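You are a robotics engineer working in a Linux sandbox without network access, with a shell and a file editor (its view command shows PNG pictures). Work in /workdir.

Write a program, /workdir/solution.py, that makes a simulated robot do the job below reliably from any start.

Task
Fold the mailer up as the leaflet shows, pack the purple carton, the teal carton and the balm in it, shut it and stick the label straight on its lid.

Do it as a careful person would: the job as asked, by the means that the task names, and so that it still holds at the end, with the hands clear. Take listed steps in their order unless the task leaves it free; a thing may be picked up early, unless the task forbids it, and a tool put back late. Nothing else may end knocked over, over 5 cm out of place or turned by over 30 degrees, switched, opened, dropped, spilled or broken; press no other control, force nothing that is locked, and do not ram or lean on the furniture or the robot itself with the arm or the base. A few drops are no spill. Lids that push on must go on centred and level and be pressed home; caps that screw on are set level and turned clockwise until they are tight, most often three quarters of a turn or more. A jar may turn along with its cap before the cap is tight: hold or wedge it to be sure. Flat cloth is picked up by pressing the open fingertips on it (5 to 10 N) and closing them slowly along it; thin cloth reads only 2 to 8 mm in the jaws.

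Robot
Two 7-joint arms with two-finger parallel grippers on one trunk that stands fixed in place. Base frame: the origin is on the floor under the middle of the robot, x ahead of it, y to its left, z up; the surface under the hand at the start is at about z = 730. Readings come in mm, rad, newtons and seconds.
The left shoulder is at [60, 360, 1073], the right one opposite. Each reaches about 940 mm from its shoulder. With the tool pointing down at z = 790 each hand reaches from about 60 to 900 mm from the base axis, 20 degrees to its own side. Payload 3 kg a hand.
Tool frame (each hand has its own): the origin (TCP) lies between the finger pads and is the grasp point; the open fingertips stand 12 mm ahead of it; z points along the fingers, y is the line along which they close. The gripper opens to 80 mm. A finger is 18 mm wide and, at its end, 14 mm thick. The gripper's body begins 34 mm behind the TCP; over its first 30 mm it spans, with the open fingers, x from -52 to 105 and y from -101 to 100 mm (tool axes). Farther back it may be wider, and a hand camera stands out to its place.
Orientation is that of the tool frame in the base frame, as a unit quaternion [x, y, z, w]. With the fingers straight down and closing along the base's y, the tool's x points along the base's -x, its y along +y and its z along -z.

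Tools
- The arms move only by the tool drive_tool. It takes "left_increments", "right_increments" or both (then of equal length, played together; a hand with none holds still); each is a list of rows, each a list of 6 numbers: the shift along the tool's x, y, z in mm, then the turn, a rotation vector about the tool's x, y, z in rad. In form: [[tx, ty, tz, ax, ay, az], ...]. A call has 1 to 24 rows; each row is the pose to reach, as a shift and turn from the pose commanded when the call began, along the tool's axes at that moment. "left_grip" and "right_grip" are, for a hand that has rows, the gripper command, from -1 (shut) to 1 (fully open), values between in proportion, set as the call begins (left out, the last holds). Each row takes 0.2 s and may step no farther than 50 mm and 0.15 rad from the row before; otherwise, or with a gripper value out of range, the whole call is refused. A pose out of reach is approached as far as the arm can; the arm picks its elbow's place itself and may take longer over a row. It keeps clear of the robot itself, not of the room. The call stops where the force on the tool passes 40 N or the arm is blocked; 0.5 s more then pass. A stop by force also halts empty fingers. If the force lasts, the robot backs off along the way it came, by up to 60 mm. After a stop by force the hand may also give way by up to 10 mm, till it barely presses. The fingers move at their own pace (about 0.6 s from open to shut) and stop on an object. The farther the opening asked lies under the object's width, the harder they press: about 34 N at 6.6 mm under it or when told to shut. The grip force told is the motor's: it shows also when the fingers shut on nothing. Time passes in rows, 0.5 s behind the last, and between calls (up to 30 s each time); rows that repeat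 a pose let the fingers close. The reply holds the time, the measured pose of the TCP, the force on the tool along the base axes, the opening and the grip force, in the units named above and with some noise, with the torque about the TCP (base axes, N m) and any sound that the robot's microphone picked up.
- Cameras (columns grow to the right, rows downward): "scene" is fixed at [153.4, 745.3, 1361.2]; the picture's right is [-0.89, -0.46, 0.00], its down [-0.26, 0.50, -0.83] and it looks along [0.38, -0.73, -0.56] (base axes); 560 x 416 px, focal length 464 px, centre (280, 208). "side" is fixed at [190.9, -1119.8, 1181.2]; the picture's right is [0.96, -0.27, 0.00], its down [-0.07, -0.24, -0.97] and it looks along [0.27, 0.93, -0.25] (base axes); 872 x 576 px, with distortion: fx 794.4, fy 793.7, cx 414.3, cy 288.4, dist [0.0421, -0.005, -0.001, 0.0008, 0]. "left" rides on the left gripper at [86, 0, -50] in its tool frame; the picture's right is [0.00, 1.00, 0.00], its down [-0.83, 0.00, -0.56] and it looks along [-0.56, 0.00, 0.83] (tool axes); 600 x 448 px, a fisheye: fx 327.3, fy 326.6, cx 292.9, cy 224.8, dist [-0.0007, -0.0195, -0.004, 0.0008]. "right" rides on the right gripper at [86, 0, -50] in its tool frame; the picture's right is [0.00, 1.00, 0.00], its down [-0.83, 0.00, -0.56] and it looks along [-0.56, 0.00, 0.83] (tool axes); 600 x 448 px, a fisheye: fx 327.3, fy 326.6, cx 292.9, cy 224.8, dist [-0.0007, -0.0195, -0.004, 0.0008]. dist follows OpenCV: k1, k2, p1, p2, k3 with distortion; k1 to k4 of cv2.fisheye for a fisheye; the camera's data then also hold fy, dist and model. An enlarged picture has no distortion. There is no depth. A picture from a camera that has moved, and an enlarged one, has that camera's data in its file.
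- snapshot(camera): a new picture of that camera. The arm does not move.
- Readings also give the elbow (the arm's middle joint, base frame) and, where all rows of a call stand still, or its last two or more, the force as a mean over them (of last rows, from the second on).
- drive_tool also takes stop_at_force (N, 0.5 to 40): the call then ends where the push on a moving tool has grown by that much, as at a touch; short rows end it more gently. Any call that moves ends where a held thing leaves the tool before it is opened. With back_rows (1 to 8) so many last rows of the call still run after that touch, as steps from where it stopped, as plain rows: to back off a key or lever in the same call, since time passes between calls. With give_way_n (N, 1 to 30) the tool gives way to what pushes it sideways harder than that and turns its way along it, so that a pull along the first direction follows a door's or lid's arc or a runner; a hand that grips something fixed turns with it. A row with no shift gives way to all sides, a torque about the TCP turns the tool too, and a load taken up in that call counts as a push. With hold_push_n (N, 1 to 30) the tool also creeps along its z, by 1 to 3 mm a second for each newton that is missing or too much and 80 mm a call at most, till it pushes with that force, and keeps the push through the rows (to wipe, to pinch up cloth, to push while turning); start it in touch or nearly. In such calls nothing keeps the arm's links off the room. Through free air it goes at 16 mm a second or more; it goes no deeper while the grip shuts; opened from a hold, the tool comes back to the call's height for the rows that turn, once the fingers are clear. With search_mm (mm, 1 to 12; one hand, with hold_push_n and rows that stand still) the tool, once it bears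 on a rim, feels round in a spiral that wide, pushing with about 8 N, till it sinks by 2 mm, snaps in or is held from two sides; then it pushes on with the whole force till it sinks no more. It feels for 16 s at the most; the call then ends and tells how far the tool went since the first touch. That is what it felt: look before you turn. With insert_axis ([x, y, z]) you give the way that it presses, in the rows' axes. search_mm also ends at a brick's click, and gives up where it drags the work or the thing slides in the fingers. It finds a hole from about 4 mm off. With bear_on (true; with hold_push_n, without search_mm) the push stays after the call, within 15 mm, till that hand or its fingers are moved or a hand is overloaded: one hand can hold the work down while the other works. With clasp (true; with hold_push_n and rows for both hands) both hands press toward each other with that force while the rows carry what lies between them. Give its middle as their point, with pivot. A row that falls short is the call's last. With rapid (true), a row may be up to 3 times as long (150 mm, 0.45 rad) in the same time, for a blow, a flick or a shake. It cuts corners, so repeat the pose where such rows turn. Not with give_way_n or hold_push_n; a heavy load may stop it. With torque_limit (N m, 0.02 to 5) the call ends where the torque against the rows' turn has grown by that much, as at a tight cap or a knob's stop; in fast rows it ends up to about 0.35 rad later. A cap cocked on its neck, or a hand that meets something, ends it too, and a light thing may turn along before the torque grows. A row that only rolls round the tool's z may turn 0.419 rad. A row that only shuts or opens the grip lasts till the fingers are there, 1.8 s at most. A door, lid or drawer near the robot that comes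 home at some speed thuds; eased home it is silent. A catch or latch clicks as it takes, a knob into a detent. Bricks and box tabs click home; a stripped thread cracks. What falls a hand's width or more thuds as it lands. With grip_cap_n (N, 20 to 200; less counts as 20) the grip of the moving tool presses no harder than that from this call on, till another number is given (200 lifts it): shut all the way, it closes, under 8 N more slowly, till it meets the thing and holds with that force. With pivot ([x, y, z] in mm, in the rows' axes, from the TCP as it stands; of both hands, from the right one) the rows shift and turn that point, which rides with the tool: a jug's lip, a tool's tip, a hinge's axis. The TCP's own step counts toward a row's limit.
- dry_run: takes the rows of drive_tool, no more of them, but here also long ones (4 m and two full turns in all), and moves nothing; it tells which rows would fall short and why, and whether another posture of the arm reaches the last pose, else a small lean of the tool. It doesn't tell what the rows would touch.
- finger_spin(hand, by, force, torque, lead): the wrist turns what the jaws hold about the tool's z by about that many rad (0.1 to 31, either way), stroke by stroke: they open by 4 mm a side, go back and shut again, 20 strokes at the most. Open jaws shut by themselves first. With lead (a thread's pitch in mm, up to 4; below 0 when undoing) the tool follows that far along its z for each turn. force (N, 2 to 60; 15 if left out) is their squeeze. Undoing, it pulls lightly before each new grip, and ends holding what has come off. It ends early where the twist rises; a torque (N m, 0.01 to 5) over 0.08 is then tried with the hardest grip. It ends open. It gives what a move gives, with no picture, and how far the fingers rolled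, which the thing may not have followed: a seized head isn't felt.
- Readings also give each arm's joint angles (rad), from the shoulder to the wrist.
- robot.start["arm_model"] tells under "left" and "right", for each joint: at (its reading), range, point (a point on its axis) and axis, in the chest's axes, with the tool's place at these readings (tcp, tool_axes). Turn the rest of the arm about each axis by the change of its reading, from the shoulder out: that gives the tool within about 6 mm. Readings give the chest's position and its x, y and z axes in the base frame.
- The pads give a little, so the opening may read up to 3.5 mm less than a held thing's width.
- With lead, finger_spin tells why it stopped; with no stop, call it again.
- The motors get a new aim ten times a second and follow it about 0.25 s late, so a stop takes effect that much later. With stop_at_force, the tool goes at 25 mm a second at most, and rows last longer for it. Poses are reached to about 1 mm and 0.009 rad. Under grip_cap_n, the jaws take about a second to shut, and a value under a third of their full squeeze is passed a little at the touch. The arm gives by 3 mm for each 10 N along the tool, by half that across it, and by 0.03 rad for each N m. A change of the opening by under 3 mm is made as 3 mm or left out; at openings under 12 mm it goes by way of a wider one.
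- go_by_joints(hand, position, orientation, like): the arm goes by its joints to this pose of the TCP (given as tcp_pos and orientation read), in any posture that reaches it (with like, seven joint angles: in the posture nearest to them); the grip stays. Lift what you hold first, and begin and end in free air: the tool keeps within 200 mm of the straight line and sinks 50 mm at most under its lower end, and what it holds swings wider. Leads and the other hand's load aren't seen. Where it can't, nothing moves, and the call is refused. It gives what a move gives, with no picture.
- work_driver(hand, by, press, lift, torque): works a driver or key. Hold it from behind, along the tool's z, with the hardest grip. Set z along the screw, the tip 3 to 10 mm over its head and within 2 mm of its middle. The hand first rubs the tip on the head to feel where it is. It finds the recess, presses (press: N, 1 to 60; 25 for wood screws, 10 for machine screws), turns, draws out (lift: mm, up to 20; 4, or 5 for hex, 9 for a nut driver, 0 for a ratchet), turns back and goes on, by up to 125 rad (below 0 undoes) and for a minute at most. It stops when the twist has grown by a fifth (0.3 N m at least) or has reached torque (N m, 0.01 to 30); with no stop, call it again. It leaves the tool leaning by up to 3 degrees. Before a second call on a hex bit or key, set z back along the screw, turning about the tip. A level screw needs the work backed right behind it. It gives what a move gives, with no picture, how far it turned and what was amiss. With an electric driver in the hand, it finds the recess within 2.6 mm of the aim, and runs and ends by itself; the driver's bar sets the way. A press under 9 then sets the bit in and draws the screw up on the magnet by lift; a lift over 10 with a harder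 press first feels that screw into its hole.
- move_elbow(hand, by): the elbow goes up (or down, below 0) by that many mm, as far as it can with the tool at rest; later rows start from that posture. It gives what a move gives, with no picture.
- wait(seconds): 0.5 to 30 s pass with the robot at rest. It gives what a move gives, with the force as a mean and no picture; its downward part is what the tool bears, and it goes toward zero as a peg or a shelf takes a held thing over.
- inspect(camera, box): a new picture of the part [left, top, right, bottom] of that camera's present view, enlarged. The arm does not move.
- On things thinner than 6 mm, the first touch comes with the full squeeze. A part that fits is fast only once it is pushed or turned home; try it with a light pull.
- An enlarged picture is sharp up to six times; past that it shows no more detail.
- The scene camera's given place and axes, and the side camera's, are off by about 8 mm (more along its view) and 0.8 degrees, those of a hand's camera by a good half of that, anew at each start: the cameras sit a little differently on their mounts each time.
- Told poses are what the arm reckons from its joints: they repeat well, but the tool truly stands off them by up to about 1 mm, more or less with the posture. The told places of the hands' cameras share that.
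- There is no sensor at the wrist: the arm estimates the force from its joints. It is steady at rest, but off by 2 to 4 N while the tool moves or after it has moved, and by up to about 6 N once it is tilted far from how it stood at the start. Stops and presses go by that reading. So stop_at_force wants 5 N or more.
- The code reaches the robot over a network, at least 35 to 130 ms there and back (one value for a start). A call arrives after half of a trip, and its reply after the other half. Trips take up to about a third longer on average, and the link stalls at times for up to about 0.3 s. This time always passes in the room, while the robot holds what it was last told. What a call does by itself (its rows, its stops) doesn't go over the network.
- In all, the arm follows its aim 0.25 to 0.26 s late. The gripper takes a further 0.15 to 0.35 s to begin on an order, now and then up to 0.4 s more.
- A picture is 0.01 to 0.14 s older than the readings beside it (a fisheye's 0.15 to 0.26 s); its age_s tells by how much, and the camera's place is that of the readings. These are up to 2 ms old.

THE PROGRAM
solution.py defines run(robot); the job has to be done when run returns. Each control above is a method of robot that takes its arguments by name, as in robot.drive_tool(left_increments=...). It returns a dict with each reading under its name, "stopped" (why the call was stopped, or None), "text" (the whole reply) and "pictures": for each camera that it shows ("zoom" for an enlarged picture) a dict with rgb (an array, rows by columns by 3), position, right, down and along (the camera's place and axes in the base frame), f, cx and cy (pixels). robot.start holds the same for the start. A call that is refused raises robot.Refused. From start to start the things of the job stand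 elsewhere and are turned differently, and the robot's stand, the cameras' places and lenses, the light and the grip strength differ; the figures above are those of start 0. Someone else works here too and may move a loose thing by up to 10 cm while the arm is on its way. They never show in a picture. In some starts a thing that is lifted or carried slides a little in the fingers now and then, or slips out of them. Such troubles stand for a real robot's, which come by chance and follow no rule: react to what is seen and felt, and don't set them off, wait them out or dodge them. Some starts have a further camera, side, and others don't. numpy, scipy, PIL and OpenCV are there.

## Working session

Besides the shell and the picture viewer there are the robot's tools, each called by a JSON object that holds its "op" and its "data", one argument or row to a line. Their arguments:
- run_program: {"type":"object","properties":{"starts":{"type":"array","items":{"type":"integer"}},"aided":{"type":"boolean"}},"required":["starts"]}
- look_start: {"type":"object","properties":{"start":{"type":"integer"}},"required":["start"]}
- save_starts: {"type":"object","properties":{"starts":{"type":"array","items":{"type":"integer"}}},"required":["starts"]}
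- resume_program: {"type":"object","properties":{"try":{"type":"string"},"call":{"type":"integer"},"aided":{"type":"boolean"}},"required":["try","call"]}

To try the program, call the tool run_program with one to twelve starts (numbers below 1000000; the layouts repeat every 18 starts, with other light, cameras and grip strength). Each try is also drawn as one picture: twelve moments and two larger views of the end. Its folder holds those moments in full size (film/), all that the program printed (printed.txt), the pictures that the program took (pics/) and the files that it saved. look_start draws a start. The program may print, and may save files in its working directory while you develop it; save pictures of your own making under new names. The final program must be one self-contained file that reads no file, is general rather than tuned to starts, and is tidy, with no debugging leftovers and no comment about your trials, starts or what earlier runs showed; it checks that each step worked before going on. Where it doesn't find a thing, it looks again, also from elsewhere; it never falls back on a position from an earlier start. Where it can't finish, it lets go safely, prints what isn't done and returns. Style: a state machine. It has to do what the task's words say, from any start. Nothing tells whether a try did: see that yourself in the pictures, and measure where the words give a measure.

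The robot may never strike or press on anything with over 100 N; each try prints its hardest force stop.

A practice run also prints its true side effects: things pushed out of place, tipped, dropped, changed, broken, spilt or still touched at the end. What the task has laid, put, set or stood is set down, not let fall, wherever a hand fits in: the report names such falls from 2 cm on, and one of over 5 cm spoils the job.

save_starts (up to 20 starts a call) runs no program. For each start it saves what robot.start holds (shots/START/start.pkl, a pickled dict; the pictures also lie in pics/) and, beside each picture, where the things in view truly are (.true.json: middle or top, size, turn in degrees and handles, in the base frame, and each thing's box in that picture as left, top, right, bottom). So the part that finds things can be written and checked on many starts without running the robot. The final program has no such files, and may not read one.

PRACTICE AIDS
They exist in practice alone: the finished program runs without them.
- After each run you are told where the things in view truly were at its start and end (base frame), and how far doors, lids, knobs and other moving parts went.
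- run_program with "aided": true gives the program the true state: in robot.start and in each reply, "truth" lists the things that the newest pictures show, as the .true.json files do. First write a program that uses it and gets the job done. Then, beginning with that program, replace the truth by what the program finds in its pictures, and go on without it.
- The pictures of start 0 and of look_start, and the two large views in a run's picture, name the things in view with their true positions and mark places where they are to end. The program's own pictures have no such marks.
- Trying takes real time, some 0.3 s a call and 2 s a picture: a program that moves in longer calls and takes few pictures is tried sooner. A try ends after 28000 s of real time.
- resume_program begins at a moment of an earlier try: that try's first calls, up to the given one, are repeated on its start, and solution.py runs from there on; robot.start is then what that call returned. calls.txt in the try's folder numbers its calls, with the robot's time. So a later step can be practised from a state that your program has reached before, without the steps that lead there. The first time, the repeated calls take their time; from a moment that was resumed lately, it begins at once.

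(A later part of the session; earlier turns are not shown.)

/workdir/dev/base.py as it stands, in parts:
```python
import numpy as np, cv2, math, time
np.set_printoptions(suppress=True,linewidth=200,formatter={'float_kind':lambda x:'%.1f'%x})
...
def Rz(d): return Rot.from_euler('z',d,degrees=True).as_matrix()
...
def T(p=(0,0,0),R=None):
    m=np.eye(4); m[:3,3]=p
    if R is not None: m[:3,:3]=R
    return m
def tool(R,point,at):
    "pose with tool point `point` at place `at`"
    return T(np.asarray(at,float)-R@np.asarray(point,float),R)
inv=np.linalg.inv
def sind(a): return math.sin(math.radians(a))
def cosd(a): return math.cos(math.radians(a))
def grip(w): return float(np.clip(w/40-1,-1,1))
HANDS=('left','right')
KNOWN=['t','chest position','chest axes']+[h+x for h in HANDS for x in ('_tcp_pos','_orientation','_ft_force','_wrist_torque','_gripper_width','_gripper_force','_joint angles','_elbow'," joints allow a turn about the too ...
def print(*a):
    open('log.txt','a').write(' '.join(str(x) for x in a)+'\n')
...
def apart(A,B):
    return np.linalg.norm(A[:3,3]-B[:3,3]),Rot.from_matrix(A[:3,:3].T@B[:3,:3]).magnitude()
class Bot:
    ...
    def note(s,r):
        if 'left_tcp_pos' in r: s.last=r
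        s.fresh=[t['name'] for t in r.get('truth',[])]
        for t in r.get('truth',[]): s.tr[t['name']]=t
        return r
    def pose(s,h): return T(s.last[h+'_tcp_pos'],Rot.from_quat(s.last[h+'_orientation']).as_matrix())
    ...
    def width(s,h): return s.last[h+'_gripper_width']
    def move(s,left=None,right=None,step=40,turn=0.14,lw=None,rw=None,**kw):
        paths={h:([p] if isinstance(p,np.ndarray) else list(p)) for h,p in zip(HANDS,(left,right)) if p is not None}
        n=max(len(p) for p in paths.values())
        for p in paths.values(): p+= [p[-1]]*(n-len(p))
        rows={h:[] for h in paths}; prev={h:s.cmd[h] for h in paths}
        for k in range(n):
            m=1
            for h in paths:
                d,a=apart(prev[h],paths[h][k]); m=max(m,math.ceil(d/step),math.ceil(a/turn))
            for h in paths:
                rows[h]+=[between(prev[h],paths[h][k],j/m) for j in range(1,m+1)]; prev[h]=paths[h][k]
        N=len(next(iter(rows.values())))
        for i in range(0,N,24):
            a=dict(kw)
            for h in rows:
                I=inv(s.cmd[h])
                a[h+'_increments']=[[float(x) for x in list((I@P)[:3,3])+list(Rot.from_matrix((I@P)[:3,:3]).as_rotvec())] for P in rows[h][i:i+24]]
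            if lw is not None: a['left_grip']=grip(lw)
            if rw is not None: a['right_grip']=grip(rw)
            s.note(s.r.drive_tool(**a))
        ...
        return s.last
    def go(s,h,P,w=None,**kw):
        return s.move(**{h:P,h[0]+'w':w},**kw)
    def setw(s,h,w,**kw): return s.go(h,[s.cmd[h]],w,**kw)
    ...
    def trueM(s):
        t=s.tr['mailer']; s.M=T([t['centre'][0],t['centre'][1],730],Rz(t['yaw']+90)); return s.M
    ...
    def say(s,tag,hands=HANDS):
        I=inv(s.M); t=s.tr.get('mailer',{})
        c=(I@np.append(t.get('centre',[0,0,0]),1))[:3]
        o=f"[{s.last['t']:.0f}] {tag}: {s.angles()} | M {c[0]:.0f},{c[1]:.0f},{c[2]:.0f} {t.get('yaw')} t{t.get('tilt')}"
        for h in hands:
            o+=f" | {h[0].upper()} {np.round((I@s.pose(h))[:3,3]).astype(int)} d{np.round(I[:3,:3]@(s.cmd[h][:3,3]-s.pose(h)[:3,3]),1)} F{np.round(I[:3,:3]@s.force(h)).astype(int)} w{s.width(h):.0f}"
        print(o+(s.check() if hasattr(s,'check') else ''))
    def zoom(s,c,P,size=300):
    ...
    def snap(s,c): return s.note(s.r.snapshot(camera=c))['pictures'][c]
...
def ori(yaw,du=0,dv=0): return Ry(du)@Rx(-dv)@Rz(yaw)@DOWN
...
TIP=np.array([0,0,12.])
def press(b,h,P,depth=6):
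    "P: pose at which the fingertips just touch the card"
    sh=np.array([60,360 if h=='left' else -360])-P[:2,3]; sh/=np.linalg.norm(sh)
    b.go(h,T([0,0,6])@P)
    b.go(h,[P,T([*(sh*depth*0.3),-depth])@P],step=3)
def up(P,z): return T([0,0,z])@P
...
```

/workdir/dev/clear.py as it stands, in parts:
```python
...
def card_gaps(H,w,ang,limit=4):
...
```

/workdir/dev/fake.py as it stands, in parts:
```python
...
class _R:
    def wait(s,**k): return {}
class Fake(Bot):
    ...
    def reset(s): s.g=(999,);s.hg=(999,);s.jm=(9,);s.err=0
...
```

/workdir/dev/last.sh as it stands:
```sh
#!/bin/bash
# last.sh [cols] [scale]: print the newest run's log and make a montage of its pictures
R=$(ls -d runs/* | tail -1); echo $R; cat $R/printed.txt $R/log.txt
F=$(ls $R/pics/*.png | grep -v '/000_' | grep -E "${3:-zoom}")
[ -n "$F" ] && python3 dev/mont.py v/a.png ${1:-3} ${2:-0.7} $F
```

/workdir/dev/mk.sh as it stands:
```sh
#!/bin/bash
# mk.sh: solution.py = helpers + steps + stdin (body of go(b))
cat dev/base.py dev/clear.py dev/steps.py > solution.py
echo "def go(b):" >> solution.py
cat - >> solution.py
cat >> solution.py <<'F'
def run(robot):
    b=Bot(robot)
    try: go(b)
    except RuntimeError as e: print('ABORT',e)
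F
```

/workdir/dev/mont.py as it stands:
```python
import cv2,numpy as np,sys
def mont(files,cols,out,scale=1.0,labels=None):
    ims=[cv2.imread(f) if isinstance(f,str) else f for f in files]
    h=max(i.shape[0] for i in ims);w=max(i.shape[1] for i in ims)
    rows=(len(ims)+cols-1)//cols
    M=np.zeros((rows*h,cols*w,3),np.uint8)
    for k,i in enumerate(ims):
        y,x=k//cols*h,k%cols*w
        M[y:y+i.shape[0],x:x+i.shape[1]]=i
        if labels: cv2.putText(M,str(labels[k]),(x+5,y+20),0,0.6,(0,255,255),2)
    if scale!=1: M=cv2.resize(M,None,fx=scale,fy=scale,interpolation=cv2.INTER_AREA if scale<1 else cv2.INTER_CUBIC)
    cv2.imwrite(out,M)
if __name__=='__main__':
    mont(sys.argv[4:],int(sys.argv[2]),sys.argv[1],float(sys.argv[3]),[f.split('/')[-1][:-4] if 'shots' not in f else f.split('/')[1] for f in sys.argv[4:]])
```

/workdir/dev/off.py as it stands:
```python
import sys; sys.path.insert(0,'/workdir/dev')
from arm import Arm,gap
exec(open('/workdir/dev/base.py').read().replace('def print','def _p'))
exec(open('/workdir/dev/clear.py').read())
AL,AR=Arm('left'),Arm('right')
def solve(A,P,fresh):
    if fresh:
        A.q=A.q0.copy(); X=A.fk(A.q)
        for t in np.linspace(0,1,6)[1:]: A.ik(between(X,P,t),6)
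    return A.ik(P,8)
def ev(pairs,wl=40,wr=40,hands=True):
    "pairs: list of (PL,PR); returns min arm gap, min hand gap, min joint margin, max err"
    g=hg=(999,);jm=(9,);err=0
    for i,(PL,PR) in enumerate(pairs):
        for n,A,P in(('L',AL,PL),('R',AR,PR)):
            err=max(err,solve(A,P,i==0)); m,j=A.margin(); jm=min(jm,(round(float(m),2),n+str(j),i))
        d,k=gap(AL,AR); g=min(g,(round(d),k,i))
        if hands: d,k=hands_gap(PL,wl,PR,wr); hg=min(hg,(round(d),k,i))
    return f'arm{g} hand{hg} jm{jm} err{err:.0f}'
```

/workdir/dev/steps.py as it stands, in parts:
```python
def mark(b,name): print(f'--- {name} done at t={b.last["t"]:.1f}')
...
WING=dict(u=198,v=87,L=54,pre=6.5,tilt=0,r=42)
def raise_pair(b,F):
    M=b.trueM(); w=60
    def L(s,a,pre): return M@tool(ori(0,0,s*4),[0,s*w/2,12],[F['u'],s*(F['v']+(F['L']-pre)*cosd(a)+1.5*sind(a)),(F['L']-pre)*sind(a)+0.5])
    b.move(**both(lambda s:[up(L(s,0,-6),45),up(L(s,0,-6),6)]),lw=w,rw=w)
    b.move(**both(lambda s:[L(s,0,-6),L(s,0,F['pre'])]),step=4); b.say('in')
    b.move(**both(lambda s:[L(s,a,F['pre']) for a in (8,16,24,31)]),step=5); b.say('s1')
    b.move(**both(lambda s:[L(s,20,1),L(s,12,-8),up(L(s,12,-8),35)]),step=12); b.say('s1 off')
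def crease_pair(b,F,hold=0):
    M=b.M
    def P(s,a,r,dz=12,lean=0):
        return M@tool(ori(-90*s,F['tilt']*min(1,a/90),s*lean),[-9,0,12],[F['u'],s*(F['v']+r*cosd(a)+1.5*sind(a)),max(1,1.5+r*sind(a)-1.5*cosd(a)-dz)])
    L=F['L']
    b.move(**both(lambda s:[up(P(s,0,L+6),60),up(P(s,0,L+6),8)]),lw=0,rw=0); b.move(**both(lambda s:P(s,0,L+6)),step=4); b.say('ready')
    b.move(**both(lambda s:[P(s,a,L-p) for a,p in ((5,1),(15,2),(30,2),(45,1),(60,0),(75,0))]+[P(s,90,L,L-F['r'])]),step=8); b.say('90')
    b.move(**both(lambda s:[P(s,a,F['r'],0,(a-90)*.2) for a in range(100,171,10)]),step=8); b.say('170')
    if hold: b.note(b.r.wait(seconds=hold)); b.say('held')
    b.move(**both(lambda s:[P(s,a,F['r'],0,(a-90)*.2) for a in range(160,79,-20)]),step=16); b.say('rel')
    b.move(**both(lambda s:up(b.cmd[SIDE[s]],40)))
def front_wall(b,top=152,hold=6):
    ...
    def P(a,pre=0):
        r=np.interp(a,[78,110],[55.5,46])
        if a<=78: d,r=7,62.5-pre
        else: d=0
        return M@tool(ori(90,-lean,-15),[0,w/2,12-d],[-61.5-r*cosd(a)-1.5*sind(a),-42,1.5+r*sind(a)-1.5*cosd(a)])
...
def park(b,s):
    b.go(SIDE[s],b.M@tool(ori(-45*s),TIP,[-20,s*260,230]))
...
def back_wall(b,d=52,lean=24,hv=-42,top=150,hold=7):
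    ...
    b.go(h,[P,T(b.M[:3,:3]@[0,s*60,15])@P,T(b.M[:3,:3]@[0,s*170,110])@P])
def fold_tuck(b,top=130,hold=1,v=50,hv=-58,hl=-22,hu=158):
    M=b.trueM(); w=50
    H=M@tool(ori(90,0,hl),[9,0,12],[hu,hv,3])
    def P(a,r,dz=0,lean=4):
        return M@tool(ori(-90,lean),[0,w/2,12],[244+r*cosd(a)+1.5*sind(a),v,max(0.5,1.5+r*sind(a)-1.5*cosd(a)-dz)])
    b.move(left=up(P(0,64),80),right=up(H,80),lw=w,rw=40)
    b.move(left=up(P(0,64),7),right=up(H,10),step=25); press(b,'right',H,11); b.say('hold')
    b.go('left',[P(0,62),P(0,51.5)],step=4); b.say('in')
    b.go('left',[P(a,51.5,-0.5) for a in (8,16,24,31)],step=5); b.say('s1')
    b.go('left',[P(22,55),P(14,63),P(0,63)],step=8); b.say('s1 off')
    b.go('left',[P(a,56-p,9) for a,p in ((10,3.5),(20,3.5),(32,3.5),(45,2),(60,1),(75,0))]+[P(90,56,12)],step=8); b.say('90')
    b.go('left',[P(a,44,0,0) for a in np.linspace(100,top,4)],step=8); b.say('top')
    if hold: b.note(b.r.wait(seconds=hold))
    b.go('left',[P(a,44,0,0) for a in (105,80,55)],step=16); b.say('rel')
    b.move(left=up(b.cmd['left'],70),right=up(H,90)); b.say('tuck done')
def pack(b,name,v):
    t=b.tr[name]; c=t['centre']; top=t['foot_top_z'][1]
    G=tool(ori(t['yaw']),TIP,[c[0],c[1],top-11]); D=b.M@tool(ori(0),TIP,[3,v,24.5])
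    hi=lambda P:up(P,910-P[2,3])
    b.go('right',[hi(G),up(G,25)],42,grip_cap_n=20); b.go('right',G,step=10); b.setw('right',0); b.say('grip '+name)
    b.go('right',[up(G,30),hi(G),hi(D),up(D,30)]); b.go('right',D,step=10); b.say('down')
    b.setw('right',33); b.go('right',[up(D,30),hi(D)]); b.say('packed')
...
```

View /workdir/v/a.png

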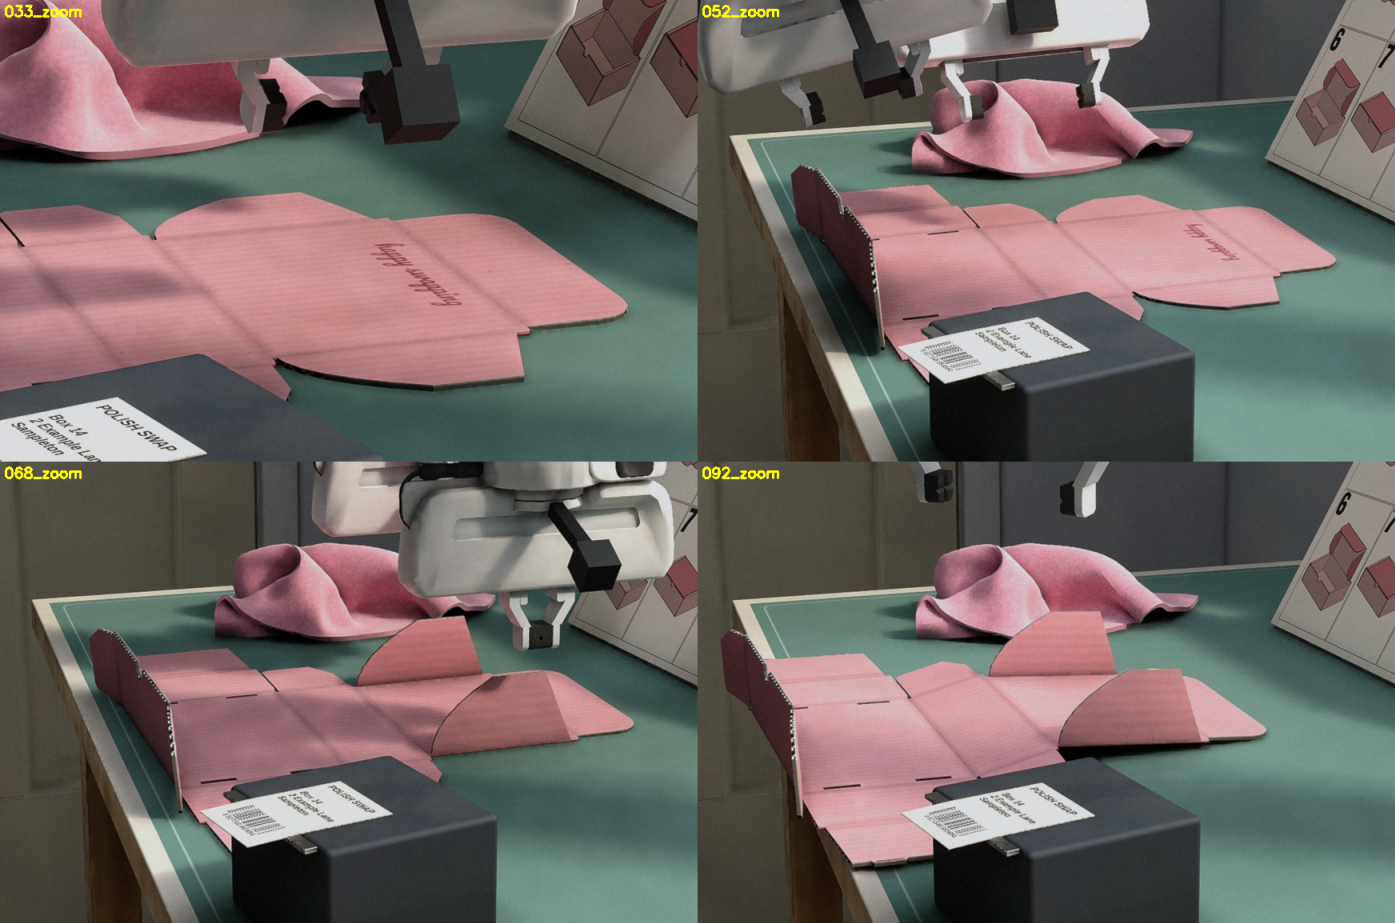

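View /workdir/runs/057_start0/film/09_103s.png

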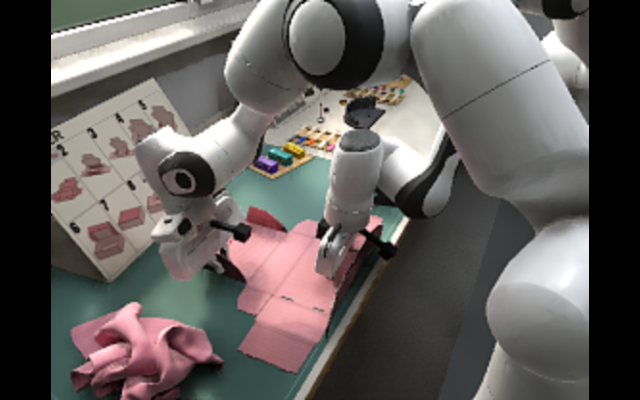

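```bash
cd /workdir && cat runs/040_start0/log.txt | cut -c1-260; grep -n "def back_wall" -A12 runs/040_start0/solution.py; tail -12 runs/040_start0/solution.py
```

```text
[66] start: LLW=97 RLW=97 | M 0,0,2 -89.0 t0 | L [199 104  95] d[0.0 0.0 0.0] F[-1  2  0] w0 | R [ 200 -103   95] d[0.0 0.0 0.0] F[0 0 0] w0
[74] hold: FW=85 LLW=97 RFE=-12 | M 0,0,1 -89.0 t0 | L [181  88 112] d[0.0 -0.6 -0.1] F[1 0 0] w40 | R [-19 -42  16] d[-1.8 -1.9 -10.1] F[-1 -2 21] w80 !R:cam/front wall 4
[77] wing: FW=85 LLW=90 RFE=-12 | M 0,1,1 -89.0 t0 | L [181  87  32] d[0.3 -0.2 -0.1] F[ 1 -1  0] w3 | R [-19 -42  16] d[-1.8 -2.0 -10.1] F[-1 -2 21] w80 !L:body/left lid wing -2, L:finger/left lid wing -1, R:cam/front wall 4
[79] a=24: BW=12 FW=85 LLW=90 L=-10 RFE=-12 | M 0,1,4 -89.0 t2 | L [175  88  57] d[0.3 -0.8 0.3] F[ 0 -2 -7] w3 | R [-20 -42  17] d[-1.5 -2.2 -11.5] F[-2 -3 26] w80 !L:finger/left lid wing -0
[81] a=50: BW=33 FW=85 LLW=91 L=-29 RFE=-12 | M -1,1,5 -88.0 t3 | L [162  89  82] d[-3.5 -2.4 -2.0] F[ 8  4 -6] w3 | R [-20 -42  18] d[-0.8 -2.6 -11.8] F[-3 -3 26] w80 !L:finger/left lid wing -1
[83] a=100: BW=89 FW=85 LLW=91 L=-84 RFE=-12 | M -1,1,1 -88.0 t0 | L [112  89 101] d[-4.8 -2.0 -7.4] F[8 3 9] w3 | R [-21 -42  16] d[-0.6 -2.4 -10.4] F[-2 -2 22] w80 !L:body/left lid wing -3, L:finger/left lid wing -1
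[85] a=140: BW=133 FW=85 LLW=91 L=-133 RFE=-12 RLW=97 | M -1,1,1 -88.0 t0 | L [72 88 78] d[-1.2 -1.5 -6.3] F[1 3 8] w3 | R [-21 -42  16] d[-0.6 -2.4 -10.4] F[-2 -2 22] w80 !L:body/left lid wing -2, L:finger/left lid wing -1
[86] a=150: BW=139 FW=85 LBE=-7 LLW=91 L=-140 RBE=-7 RFE=-12 RLW=97 | M -1,1,1 -88.0 t0 | L [69 88 72] d[-4.3 -1.4 -9.2] F[ 6  4 14] w3 | R [-21 -42  16] d[-0.6 -2.4 -10.4] F[-2 -1 22] w80 !L:body/left lid wing -1, L:finger/left lid wing -1
[94] held: BW=139 FW=85 LBE=-8 LLW=91 L=-140 RBE=-8 RFE=-12 RLW=97 | M -1,1,1 -88.0 t0 | L [69 88 72] d[-4.3 -1.3 -9.1] F[ 6  4 13] w3 | R [-21 -42  16] d[-0.6 -2.4 -10.4] F[-2 -2 22] w80 !L:body/left lid wing -1, L:finger/left lid wing -1
[96] back: BW=89 FW=85 LLW=90 L=-90 RFE=-12 | M 0,1,2 -89.0 t0 | L [119  87  94] d[-0.4 -0.3 0.2] F[ 2  1 -7] w3 | R [-20 -42  16] d[-1.1 -2.1 -10.4] F[-1 -2 22] w80 !L:body/left lid wing -1, L:finger/left lid wing -0
[100] off: BW=72 FW=85 LLW=90 L=-88 RFE=-12 RLW=97 | M -1,0,2 -89.0 t0 | L [133  88 171] d[-0.6 -0.6 0.1] F[ 2  0 -2] w30 | R [-20 -43 125] d[0.7 0.8 1.3] F[0 1 0] w80
[104] end: LFE=-12 RFE=-12 | M -1,0,2 -89.0 t0 | L [-19 260 243] d[-0.5 0.2 -1.1] F[0 1 2] w30 | R [ -21 -260  240] d[0.9 0.3 1.7] F[0 2 0] w80
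--- back done at t=103.7
277:def back_wall(b,d=52,lean=24,hv=-42,top=150,hold=7):
278-    M=b.trueM(); h,o='left','right'
279-    G=tool(ori(0,lean),TIP,[124+d,87,21]); H=M@tool(ori(0,-6),[9,0,12],[-27,hv,3])
280-    b.move(left=up(M@G,80),right=up(H,100),lw=40,rw=80)
281-    b.go(o,up(H,10),step=20); press(b,o,H,10); b.say('hold')
282-    b.go(h,M@G,step=15); b.setw(h,0); b.say('wing')
283-    for A in ((8,16,24),(32,40,50),(65,80,100),(115,128,140),(top,)):
284-        b.go(h,[M@lid_pose(a,0)@G for a in A],step=8); b.say(f'a={A[-1]}')
285-    b.note(b.r.wait(seconds=hold)); b.say('held')
286-    b.go(h,[M@lid_pose(*a)@G for a in((130,0),(110,0),(90,0))],step=10); b.say('back')
287-    let_go(b,h); b.go(o,up(H,110)); b.say('off')
288-def ear(b,s,k,top=132,hold=5):
289-    h=SIDE[s]; r=36
    h=SIDE[-s]; P=lambda a:b.M@about((-s,0,0),(0,s*98.4,1.5),a)@inv(b.M)@G
    b.go(h,[P(a) for a in np.linspace(0,top,9)[1:]],step=20); b.say('rolled')
    b.note(b.r.wait(seconds=4))
    b.go(h,[P(a) for a in np.linspace(top,0,9)[1:]],step=20); b.say('prelifted')
def go(b):
    b.snap('scene'); b.trueM(); b.say('start')
    back_wall(b); park(b,1); park(b,-1); b.snap('scene'); b.say('end'); mark(b,'back')
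    b.zoom('side',[40,0,50],450); b.zoom('scene',[40,0,50],450)
def run(robot):
    b=Bot(robot)
    try: go(b)
    except RuntimeError as e: print('ABORT',e)
```

```bash
cd /workdir && python3 - <<'E'
s=open('dev/base.py').read()
old=s[s.index("        N=len(next(iter(rows.values())))"):s.index("    def go(s,h,P,w=None")]
new='''        N=len(next(iter(rows.values()))); i=0; stops=0
        while i<N:
            a=dict(kw)
            for h in rows:
                I=inv(s.cmd[h])
                a[h+'_increments']=[[float(x) for x in list((I@P)[:3,3])+list(Rot.from_matrix((I@P)[:3,:3]).as_rotvec())] for P in rows[h][i:i+24]]
            if lw is not None: a['left_grip']=grip(lw)
            if rw is not None: a['right_grip']=grip(rw)
            before=dict(s.cmd)
            s.note(s.r.drive_tool(**a))
            for h in rows: s.cmd[h]=rows[h][i:i+24][-1]
            for line in s.last['text'].split('\\n'):
                if line.split(':')[0] not in KNOWN and 'stops so far' not in line and 'ruth' not in line and 'mean force' not in line: print('  TEXT',line[:200])
            if 'out of reach' in s.last['text']:
                for h in rows:
                    if apart(s.cmd[h],s.pose(h))[0]>12: s.cmd[h]=s.pose(h)
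                raise RuntimeError('reach')
            if s.last['stopped']:
                over='force on the tool passed' in s.last['text']
                for h in (HANDS if over else rows): s.cmd[h]=s.pose(h)
                stops+=1
                if not over or stops>again or 'hold_push_n' in kw: break
                k=i+int(re.search(r'row (\\d+)',s.last['text']).group(1))-1
                for h in HANDS:
                    if h not in rows and apart(before[h],s.cmd[h])[0]>2: s.move(**{h:before[h]},step=4,again=0)
                s.move(**{h:rows[h][k] for h in rows},step=3,turn=0.05,again=0,lw=lw,rw=rw,**kw)
                i=k+1
            else: i+=24
        return s.last
'''
s=s.replace(old,new).replace("lw=None,rw=None,**kw):\n        paths","lw=None,rw=None,again=2,**kw):\n        paths").replace("import numpy as np, cv2, math, time","import numpy as np, cv2, math, time, re")
open('dev/base.py','w').write(s)
s=open('dev/steps.py').read()
s=s.replace("""    b.go(o,up(H,10),step=20); press(b,o,H,10); b.say('hold')
    b.go(h,M@G,step=15); b.setw(h,0); b.say('wing')""","""    b.move(left=M@G,right=up(H,10),step=15); b.setw(h,0); b.say('wing')
    press(b,o,H,10); b.say('hold')""").replace("G=tool(ori(0,lean),TIP,[124+d,87,21])","G=tool(ori(0,lean),TIP,[124+d,87,23])")
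s=s.replace("for a in range(100,171,10)]),step=8); b.say('170')","for a in (100,110,120,130,140,150,158,162,165,167,169)]),step=8); b.say('170')")
s=s.replace("def fold_tuck(b,top=130,hold=1,v=50,hv=-58,hl=-22,hu=158):","def fold_tuck(b,top=130,hold=1,v=55,hv=-62,hl=-23,hu=158,pre=8.5):")
s=s.replace("""b.go('left',[P(0,62),P(0,51.5)],step=4); b.say('in')
    b.go('left',[P(a,51.5,-0.5) for a in (8,16,24,31)],step=5); b.say('s1')""","""b.go('left',[P(0,62),P(0,56-pre)],step=4); b.say('in')
    b.go('left',[P(a,56-pre,-0.5) for a in (8,16,24,31)],step=5); b.zoom('side',[250,0,20],200); b.say('s1')""")
s=s.replace("b.say('s1 off')\n    b.go('left',[P(a,56-p,9)","b.zoom('side',[250,0,20],200); b.say('s1 off')\n    b.go('left',[P(a,56-p,9)")
open('dev/steps.py','w').write(s)
E
dev/mk.sh <<'E'
    b.snap('scene'); b.trueM(); b.say('start')
    fold_tuck(b); mark(b,'tuck'); b.zoom('side',[200,0,20],300); b.say('x'); print([(k,v.get('now')) for k,v in b.tr.items() if 'tuck' in k])
E
```

```text
(no output)
```

{"op": "resume_program", "data": {
  "try": "027_start0",
  "call": 10,
  "aided": true
}}

```text
start 0: the program ran to its end; ended at 41 s after 17 calls; force stops 0; side effects: none; picture: runs/058_start0/film.png
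truly, at the start (base frame, mm): mailer middle [529.0, 147.0, 731.0], turned -106.0 degrees; purple carton middle [774.0, -134.0, 749.0], turned -12.0 degrees; mailer inside top [533.0, 146.0, 733.0], turned -106.0 degrees; teal carton middle [760.0, -189.0, 749.0], turned -15.0 degrees; balm middle [746.0, -244.0, 747.0], turned -18.0 degrees; label middle [410.0, -187.0, 805.0], turned -76.0 degrees; label feeder middle [447.0, -178.0, 767.0], turned -76.0 degrees; swatch stick middle [624.0, -368.0, 748.0], turned 89.0 degrees; swatch stick middle [658.0, -368.0, 748.0], turned 90.0 degrees; mailer front wall middle [440.0, 173.0, 731.0], turned to 0.0 degrees (shut 90.0, open 0.0); swatch stick middle [691.0, -368.0, 748.0], turned 91.0 degrees; mailer back wall middle [618.0, 121.0, 731.0], turned to -0.0 degrees (shut 90.0, open 0.0); mailer left outer wall middle [565.0, 272.0, 731.0], turned to 0.0 degrees (shut 90.0, open 0.0); mailer right outer wall middle [492.0, 23.0, 731.0], turned to 0.0 degrees (shut 90.0, open 0.0); mailer left front ear middle [475.0, 291.0, 731.0], turned to -0.0 degrees (shut 90.0, open 0.0); mailer right front ear middle [406.0, 56.0, 731.0], turned to -0.0 degrees (shut 90.0, open 0.0)
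truly, at the end (base frame, mm): mailer middle [442.0, 150.0, 732.0], turned -85.0 degrees; purple carton middle [774.0, -134.0, 749.0], turned -12.0 degrees; mailer inside top [446.0, 150.0, 733.0], turned -85.0 degrees; teal carton middle [760.0, -189.0, 749.0], turned -15.0 degrees; balm middle [746.0, -244.0, 747.0], turned -18.0 degrees; label middle [410.0, -187.0, 805.0], turned -76.0 degrees; mailer tuck flap middle [700.0, 172.0, 756.0], turned to 58.9 degrees (shut 90.0, open 0.0); mailer right lid wing middle [636.0, 56.0, 732.0], turned to 0.4 degrees (shut 90.0, open 0.0); mailer lid middle [626.0, 166.0, 732.0], turned to 0.0 degrees (shut 90.0, open 0.0); mailer back wall middle [535.0, 158.0, 732.0], turned to -0.0 degrees (shut 90.0, open 0.0); mailer right back ear middle [544.0, 36.0, 732.0], turned to 0.1 degrees (shut 90.0, open 0.0); mailer left lid wing middle [617.0, 276.0, 732.0], turned to 0.0 degrees (shut 90.0, open 0.0); mailer right outer wall middle [453.0, 20.0, 732.0], turned to 0.0 degrees (shut 90.0, open 0.0); mailer left back ear middle [523.0, 280.0, 732.0], turned to 0.0 degrees (shut 90.0, open 0.0); mailer right wall top middle [456.0, -14.0, 732.0], turned to 0.1 degrees (shut 90.0, open 0.0); leaflet middle [927.0, 187.0, 863.0], turned -83.0 degrees
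truly, parts that move: mailer front wall turns from 90 (shut) to 0 (open) degrees: 0 at the start, 0 to 0 on the way, 0 at the end; mailer back wall turns from 90 (shut) to 0 (open) degrees: -0 at the start, -0 to -0 on the way, -0 at the end; mailer left outer wall turns from 90 (shut) to 0 (open) degrees: 0 at the start, 0 to 0 on the way, -0 at the end; mailer right outer wall turns from 90 (shut) to 0 (open) degrees: 0 at the start, 0 to 0 on the way, 0 at the end; mailer left front ear turns from 90 (shut) to 0 (open) degrees: -0 at the start, -0 to -0 on the way, 0 at the end; mailer right front ear turns from 90 (shut) to 0 (open) degrees: -0 at the start, -0 to -0 on the way, 0 at the end; mailer left wall top turns from 90 (shut) to 0 (open) degrees: 0.1 at the start, 0.1 to 0.1 on the way, 0.1 at the end; mailer right wall top turns from 90 (shut) to 0 (open) degrees: 0.1 at the start, 0.1 to 0.1 on the way, 0.1 at the end
```

```bash
cd /workdir && dev/last.sh 3 0.7
```

```text
runs/058_start0
[17] start:  | M 0,0,2 -90.0 t0 | L [ -4 133 112] d[0.0 0.0 0.0] F[-1  1  1] w40 | R [   0 -127  113] d[0.0 0.0 0.0] F[0 0 1] w40
[25] hold:  | M 0,1,2 -90.0 t0 | L [284  55  22] d[-0.0 -0.1 -0.4] F[0 1 1] w50 | R [158 -58  18] d[-2.7 -2.8 -11.3] F[-3 -1 20] w40
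[27] in: TF=2 | M -2,-2,2 -89.0 t0 | L [272  58  17] d[-4.8 -2.5 -2.4] F[10  5  0] w52 | R [157 -58  18] d[-1.7 -3.0 -11.1] F[-5 -2 22] w40
[29] s1: TF=2 | M -3,-3,2 -89.0 t0 | L [262  55  39] d[-0.5 0.2 -0.4] F[0 1 0] w50 | R [157 -58  18] d[-1.4 -3.0 -11.1] F[-5 -2 22] w40
[31] s1 off: TF=2 | M -3,-3,2 -89.0 t0 | L [283  55  15] d[-0.0 0.3 -1.1] F[-1  1  0] w50 | R [157 -58  18] d[-1.5 -2.9 -11.1] F[-6 -2 23] w40
[34] 90: TF=78 | M -4,-5,2 -88.0 t0 | L [225  56  62] d[-3.6 -1.4 -2.7] F[10  1  1] w52 | R [156 -58  18] d[-1.0 -3.0 -11.3] F[-8 -3 23] w40 !R:body/tuck flap -3
[36] top: TF=108 | M -9,-14,2 -85.0 t0 | L [194  56  52] d[-1.9 -0.6 -3.3] F[4 1 5] w50 | R [156 -59  18] d[-0.1 -1.5 -11.2] F[-11  -4  22] w41 !R:body/tuck flap -2
[39] rel: TF=102 | M -6,-12,2 -85.0 t0 | L [244  54  50] d[1.1 0.5 -1.6] F[-5 -1  3] w51 | R [159 -59  18] d[-3.2 -1.6 -11.4] F[-4 -2 22] w41 !L:finger/tuck flap 0, R:body/tuck flap -2
[40] tuck done: TF=59 | M -7,-12,2 -85.0 t0 | L [246  55 118] d[-0.4 -0.1 0.4] F[0 1 0] w50 | R [159 -57 107] d[-0.6 -1.0 0.4] F[0 0 0] w40
--- tuck done at t=40.4
[40] x: TF=59 | M -7,-12,2 -85.0 t0 | L [246  55 118] d[-0.4 -0.1 0.4] F[0 1 0] w50 | R [159 -57 107] d[-0.6 -1.0 0.4] F[0 0 0] w40
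[('mailer tuck flap', 58.9)]
```

View /workdir/v/a.png

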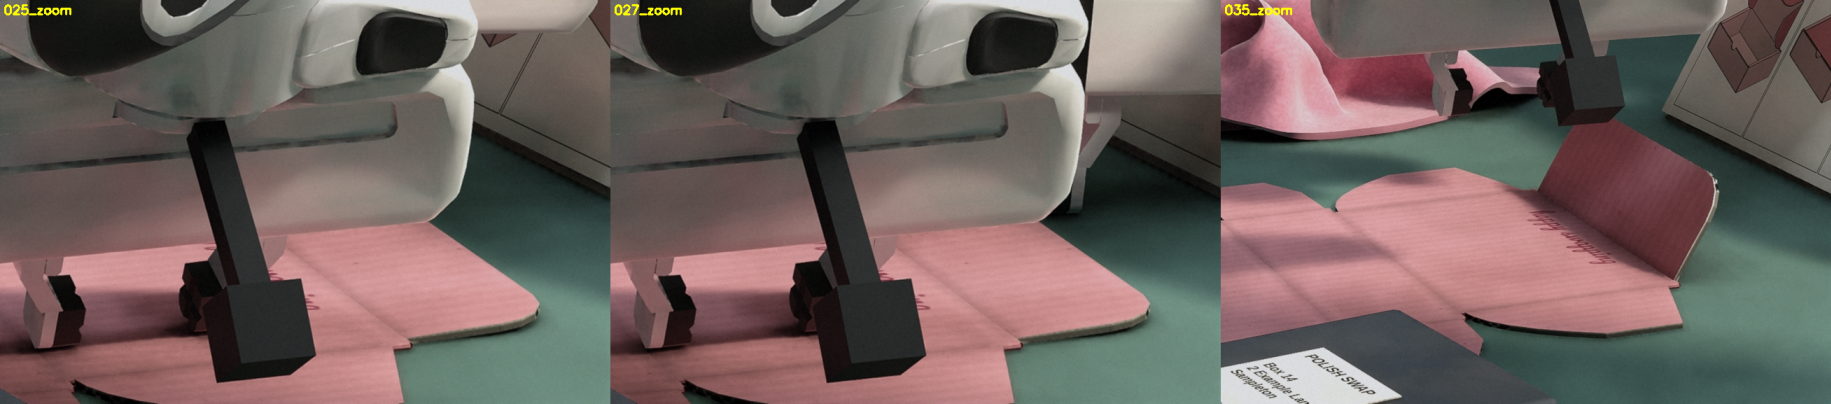

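```bash
cd /workdir && cat > /tmp/t.py <<'E'
exec(open('/workdir/dev/fake.py').read())
for hu,hv,du,dv,w in ((158,-62,0,-23,40),(150,-74,-10,-23,0),(160,-74,-12,-20,0),(170,-74,-14,-18,0),(150,-70,-12,-18,0),(180,-74,-15,-20,0),(140,-62,-14,-18,0)):
    H=tool(ori(90,du,dv),[9,0,12],[hu,hv,3]); o={}
    for a in (60,75,90,100,110,120,130):
        for g in card_gaps(H,w,{'tuck flap':a},14):
            k,d=g.rsplit(' ',1); o[k]=min(o.get(k,99),float(d))
    print(hu,hv,du,dv,w,o)
E
python3 /tmp/t.py
```

```text
158 -62 0 -23 40 {'body/tuck flap': -7.0, 'finger/tuck flap': 4.0}
150 -74 -10 -23 0 {'finger/back wall': 13.0, 'finger/lid': 13.0, 'finger/right lid wing': 13.0, 'body/tuck flap': 12.0}
160 -74 -12 -20 0 {'finger/lid': 13.0, 'finger/right lid wing': 13.0, 'body/tuck flap': 12.0}
170 -74 -14 -18 0 {'finger/lid': 13.0, 'finger/right lid wing': 13.0, 'body/tuck flap': 12.0}
150 -70 -12 -18 0 {'finger/back wall': 13.0, 'finger/lid': 13.0, 'body/tuck flap': 12.0}
180 -74 -15 -20 0 {'body/back wall': 14.0, 'body/right back ear': 13.0, 'finger/table': 14.0, 'finger/lid': 12.0, 'finger/right lid wing': 12.0, 'body/tuck flap': 11.0, 'finger/tuck flap': 11.0}
140 -62 -14 -18 0 {'finger/back wall': 12.0, 'finger/lid': 12.0}
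```

```bash
cd /workdir && python3 - <<'E'
s=open('dev/steps.py').read()
a=s.index("def fold_tuck"); e=s.index("def pack(")
s=s[:a]+'''def touch(R,at,w=0):
    c=np.array([[x,y*(w/2+13.2),12] for x in(-9,9) for y in(-1,1)]); z=(c@R.T)[:,2]
    return tool(R,c[z<z.min()+0.1].mean(0),at)
def fold_tuck(b,top=130,hold=1,v=45,pre=8):
    M=b.trueM(); w=50
    H=M@touch(ori(90,-14,-18),[155,-70,3])
    def P(a,r,dz=0,lean=4):
        return M@tool(ori(-90,lean),[0,w/2,12],[244+r*cosd(a)+1.5*sind(a),v,1.5+r*sind(a)-1.5*cosd(a)-dz])
    b.move(left=up(P(0,64),80),right=up(H,80),lw=w,rw=0)
    b.move(left=up(P(0,64),7),right=up(H,10),step=25); press(b,'right',H,11); b.say('hold')
    b.go('left',[P(0,62),P(0,58,1.5),P(0,56-pre,3)],step=4); b.say('in')
    b.go('left',[P(a,56-pre,dz) for a,dz in ((8,2),(16,1),(24,0),(31,0))],step=5); b.zoom('side',[250,0,20],200); b.say('s1')
    b.go('left',[P(22,55),P(14,63),P(0,63,-0.5)],step=8); b.zoom('side',[250,0,20],200); b.say('s1 off')
    b.go('left',[P(a,56-p,9) for a,p in ((10,3.5),(20,3.5),(32,3.5),(45,2),(60,1),(75,0))]+[P(90,56,12)],step=8); b.say('90')
    b.go('left',[P(a,44,0,0) for a in np.linspace(100,top,4)],step=8); b.say('top')
    if hold: b.note(b.r.wait(seconds=hold))
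    b.go('left',[P(a,44,0,0) for a in (105,80,55)],step=16); b.say('rel')
    b.move(left=up(b.cmd['left'],70),right=up(H,90)); b.say('tuck done')
'''+s[e:]
open('dev/steps.py','w').write(s)
E
cat > /tmp/t.py <<'E'
exec(open('/workdir/dev/fake.py').read())
def fine(b,*a): b.say(a[0])
for kw in (dict(),):
  for c in ((449,162),(335,65),(335,250),(380,15),(390,160),(430,70)):
    print('tuck',c,kw); b=Fake(T([*c,730],Rz(0)),True)
    b.move(left=b.M@T([0,130,100],ori(-90)),right=b.M@T([0,-130,100],ori(90))); b.reset()
    fold_tuck(b,**kw)
E
time python3 /tmp/t.py
```

```text
tuck (449, 162) {}
tuck (335, 65) {}
tuck (335, 250) {}
   !! hold arm (36, (5, 6)) hand (45, 'body/box') jm (0.06, 'l4') err0
   !! tuck done arm (23, (5, 6)) hand (43, 'body/box') jm (0.67, 'r6') err0
tuck (380, 15) {}
tuck (390, 160) {}
tuck (430, 70) {}
real	0m2.422s
user	0m2.582s
sys	0m0.036s
```

```bash
cd /workdir && dev/mk.sh <<'E'
    b.snap('scene'); b.trueM(); b.say('start')
    fold_tuck(b); mark(b,'tuck'); b.zoom('side',[200,0,20],300); b.say('x'); print([(k,v.get('now')) for k,v in b.tr.items() if 'tuck' in k])
    b.snap('scene')
    front_wall(b); mark(b,'front'); b.snap('scene'); b.say('x')
    raise_pair(b,WING); crease_pair(b,WING,2); mark(b,'wings'); b.snap('scene'); b.say('x')
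    back_wall(b); park(b,1); park(b,-1); mark(b,'back'); b.zoom('side',[100,0,20],500); b.say('x')
E
```

```text
(no output)
```

{"op": "resume_program", "data": {
  "try": "027_start0",
  "call": 10,
  "aided": true
}}

```text
start 0: the program ran to its end; ended at 129 s after 63 calls; force stops 0; side effects: none; picture: runs/059_start0/film.png
truly, at the start (base frame, mm): mailer middle [529.0, 147.0, 731.0], turned -106.0 degrees; purple carton middle [774.0, -134.0, 749.0], turned -12.0 degrees; mailer inside top [533.0, 146.0, 733.0], turned -106.0 degrees; teal carton middle [760.0, -189.0, 749.0], turned -15.0 degrees; balm middle [746.0, -244.0, 747.0], turned -18.0 degrees; label middle [410.0, -187.0, 805.0], turned -76.0 degrees; label feeder middle [447.0, -178.0, 767.0], turned -76.0 degrees; swatch stick middle [624.0, -368.0, 748.0], turned 89.0 degrees; swatch stick middle [658.0, -368.0, 748.0], turned 90.0 degrees; mailer front wall middle [440.0, 173.0, 731.0], turned to 0.0 degrees (shut 90.0, open 0.0); swatch stick middle [691.0, -368.0, 748.0], turned 91.0 degrees; mailer back wall middle [618.0, 121.0, 731.0], turned to -0.0 degrees (shut 90.0, open 0.0); mailer left outer wall middle [565.0, 272.0, 731.0], turned to 0.0 degrees (shut 90.0, open 0.0); mailer right outer wall middle [492.0, 23.0, 731.0], turned to 0.0 degrees (shut 90.0, open 0.0); mailer left front ear middle [475.0, 291.0, 731.0], turned to -0.0 degrees (shut 90.0, open 0.0); mailer right front ear middle [406.0, 56.0, 731.0], turned to -0.0 degrees (shut 90.0, open 0.0)
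truly, at the end (base frame, mm): mailer middle [442.0, 155.0, 731.0], turned -87.0 degrees; purple carton middle [774.0, -134.0, 749.0], turned -12.0 degrees; mailer inside top [446.0, 156.0, 733.0], turned -87.0 degrees; teal carton middle [760.0, -189.0, 749.0], turned -15.0 degrees; balm middle [746.0, -244.0, 747.0], turned -18.0 degrees; label middle [410.0, -187.0, 805.0], turned -76.0 degrees; label feeder middle [447.0, -178.0, 767.0], turned -76.0 degrees; mailer right inner wall middle [453.0, -43.0, 732.0], turned to -0.0 degrees (shut 90.0, open 0.0); mailer left inner wall middle [431.0, 354.0, 732.0], turned to -0.0 degrees (shut 90.0, open 0.0); mailer right front ear middle [379.0, 30.0, 761.0], turned to -11.7 degrees (shut 90.0, open 0.0); mailer left front ear middle [366.0, 273.0, 761.0], turned to -11.7 degrees (shut 90.0, open 0.0); mailer right wall top middle [451.0, -9.0, 732.0], turned to 0.1 degrees (shut 90.0, open 0.0); mailer left wall top middle [433.0, 320.0, 732.0], turned to 0.1 degrees (shut 90.0, open 0.0); mailer right back ear middle [520.0, 37.0, 760.0], turned to -1.0 degrees (shut 90.0, open 0.0); mailer left back ear middle [506.0, 282.0, 760.0], turned to -1.0 degrees (shut 90.0, open 0.0); mailer right outer wall middle [449.0, 26.0, 732.0], turned to 0.0 degrees (shut 90.0, open 0.0)
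truly, parts that move: mailer front wall turns from 90 (shut) to 0 (open) degrees: 0 at the start, 0 to 146.3 on the way, 85.2 at the end; mailer back wall turns from 90 (shut) to 0 (open) degrees: -0 at the start, -0 to 139.2 on the way, 72 at the end; mailer left outer wall turns from 90 (shut) to 0 (open) degrees: 0 at the start, 0 to 0.9 on the way, 0 at the end; mailer right outer wall turns from 90 (shut) to 0 (open) degrees: 0 at the start, 0 to 0.9 on the way, 0 at the end; mailer left front ear turns from 90 (shut) to 0 (open) degrees: -0 at the start, -11.7 to -0 on the way, -11.7 at the end; mailer right front ear turns from 90 (shut) to 0 (open) degrees: -0 at the start, -27.7 to -0 on the way, -11.7 at the end; mailer left wall top turns from 90 (shut) to 0 (open) degrees: 0.1 at the start, 0.1 to 0.1 on the way, 0.1 at the end; mailer right wall top turns from 90 (shut) to 0 (open) degrees: 0.1 at the start, 0.1 to 0.1 on the way, 0.1 at the end
```

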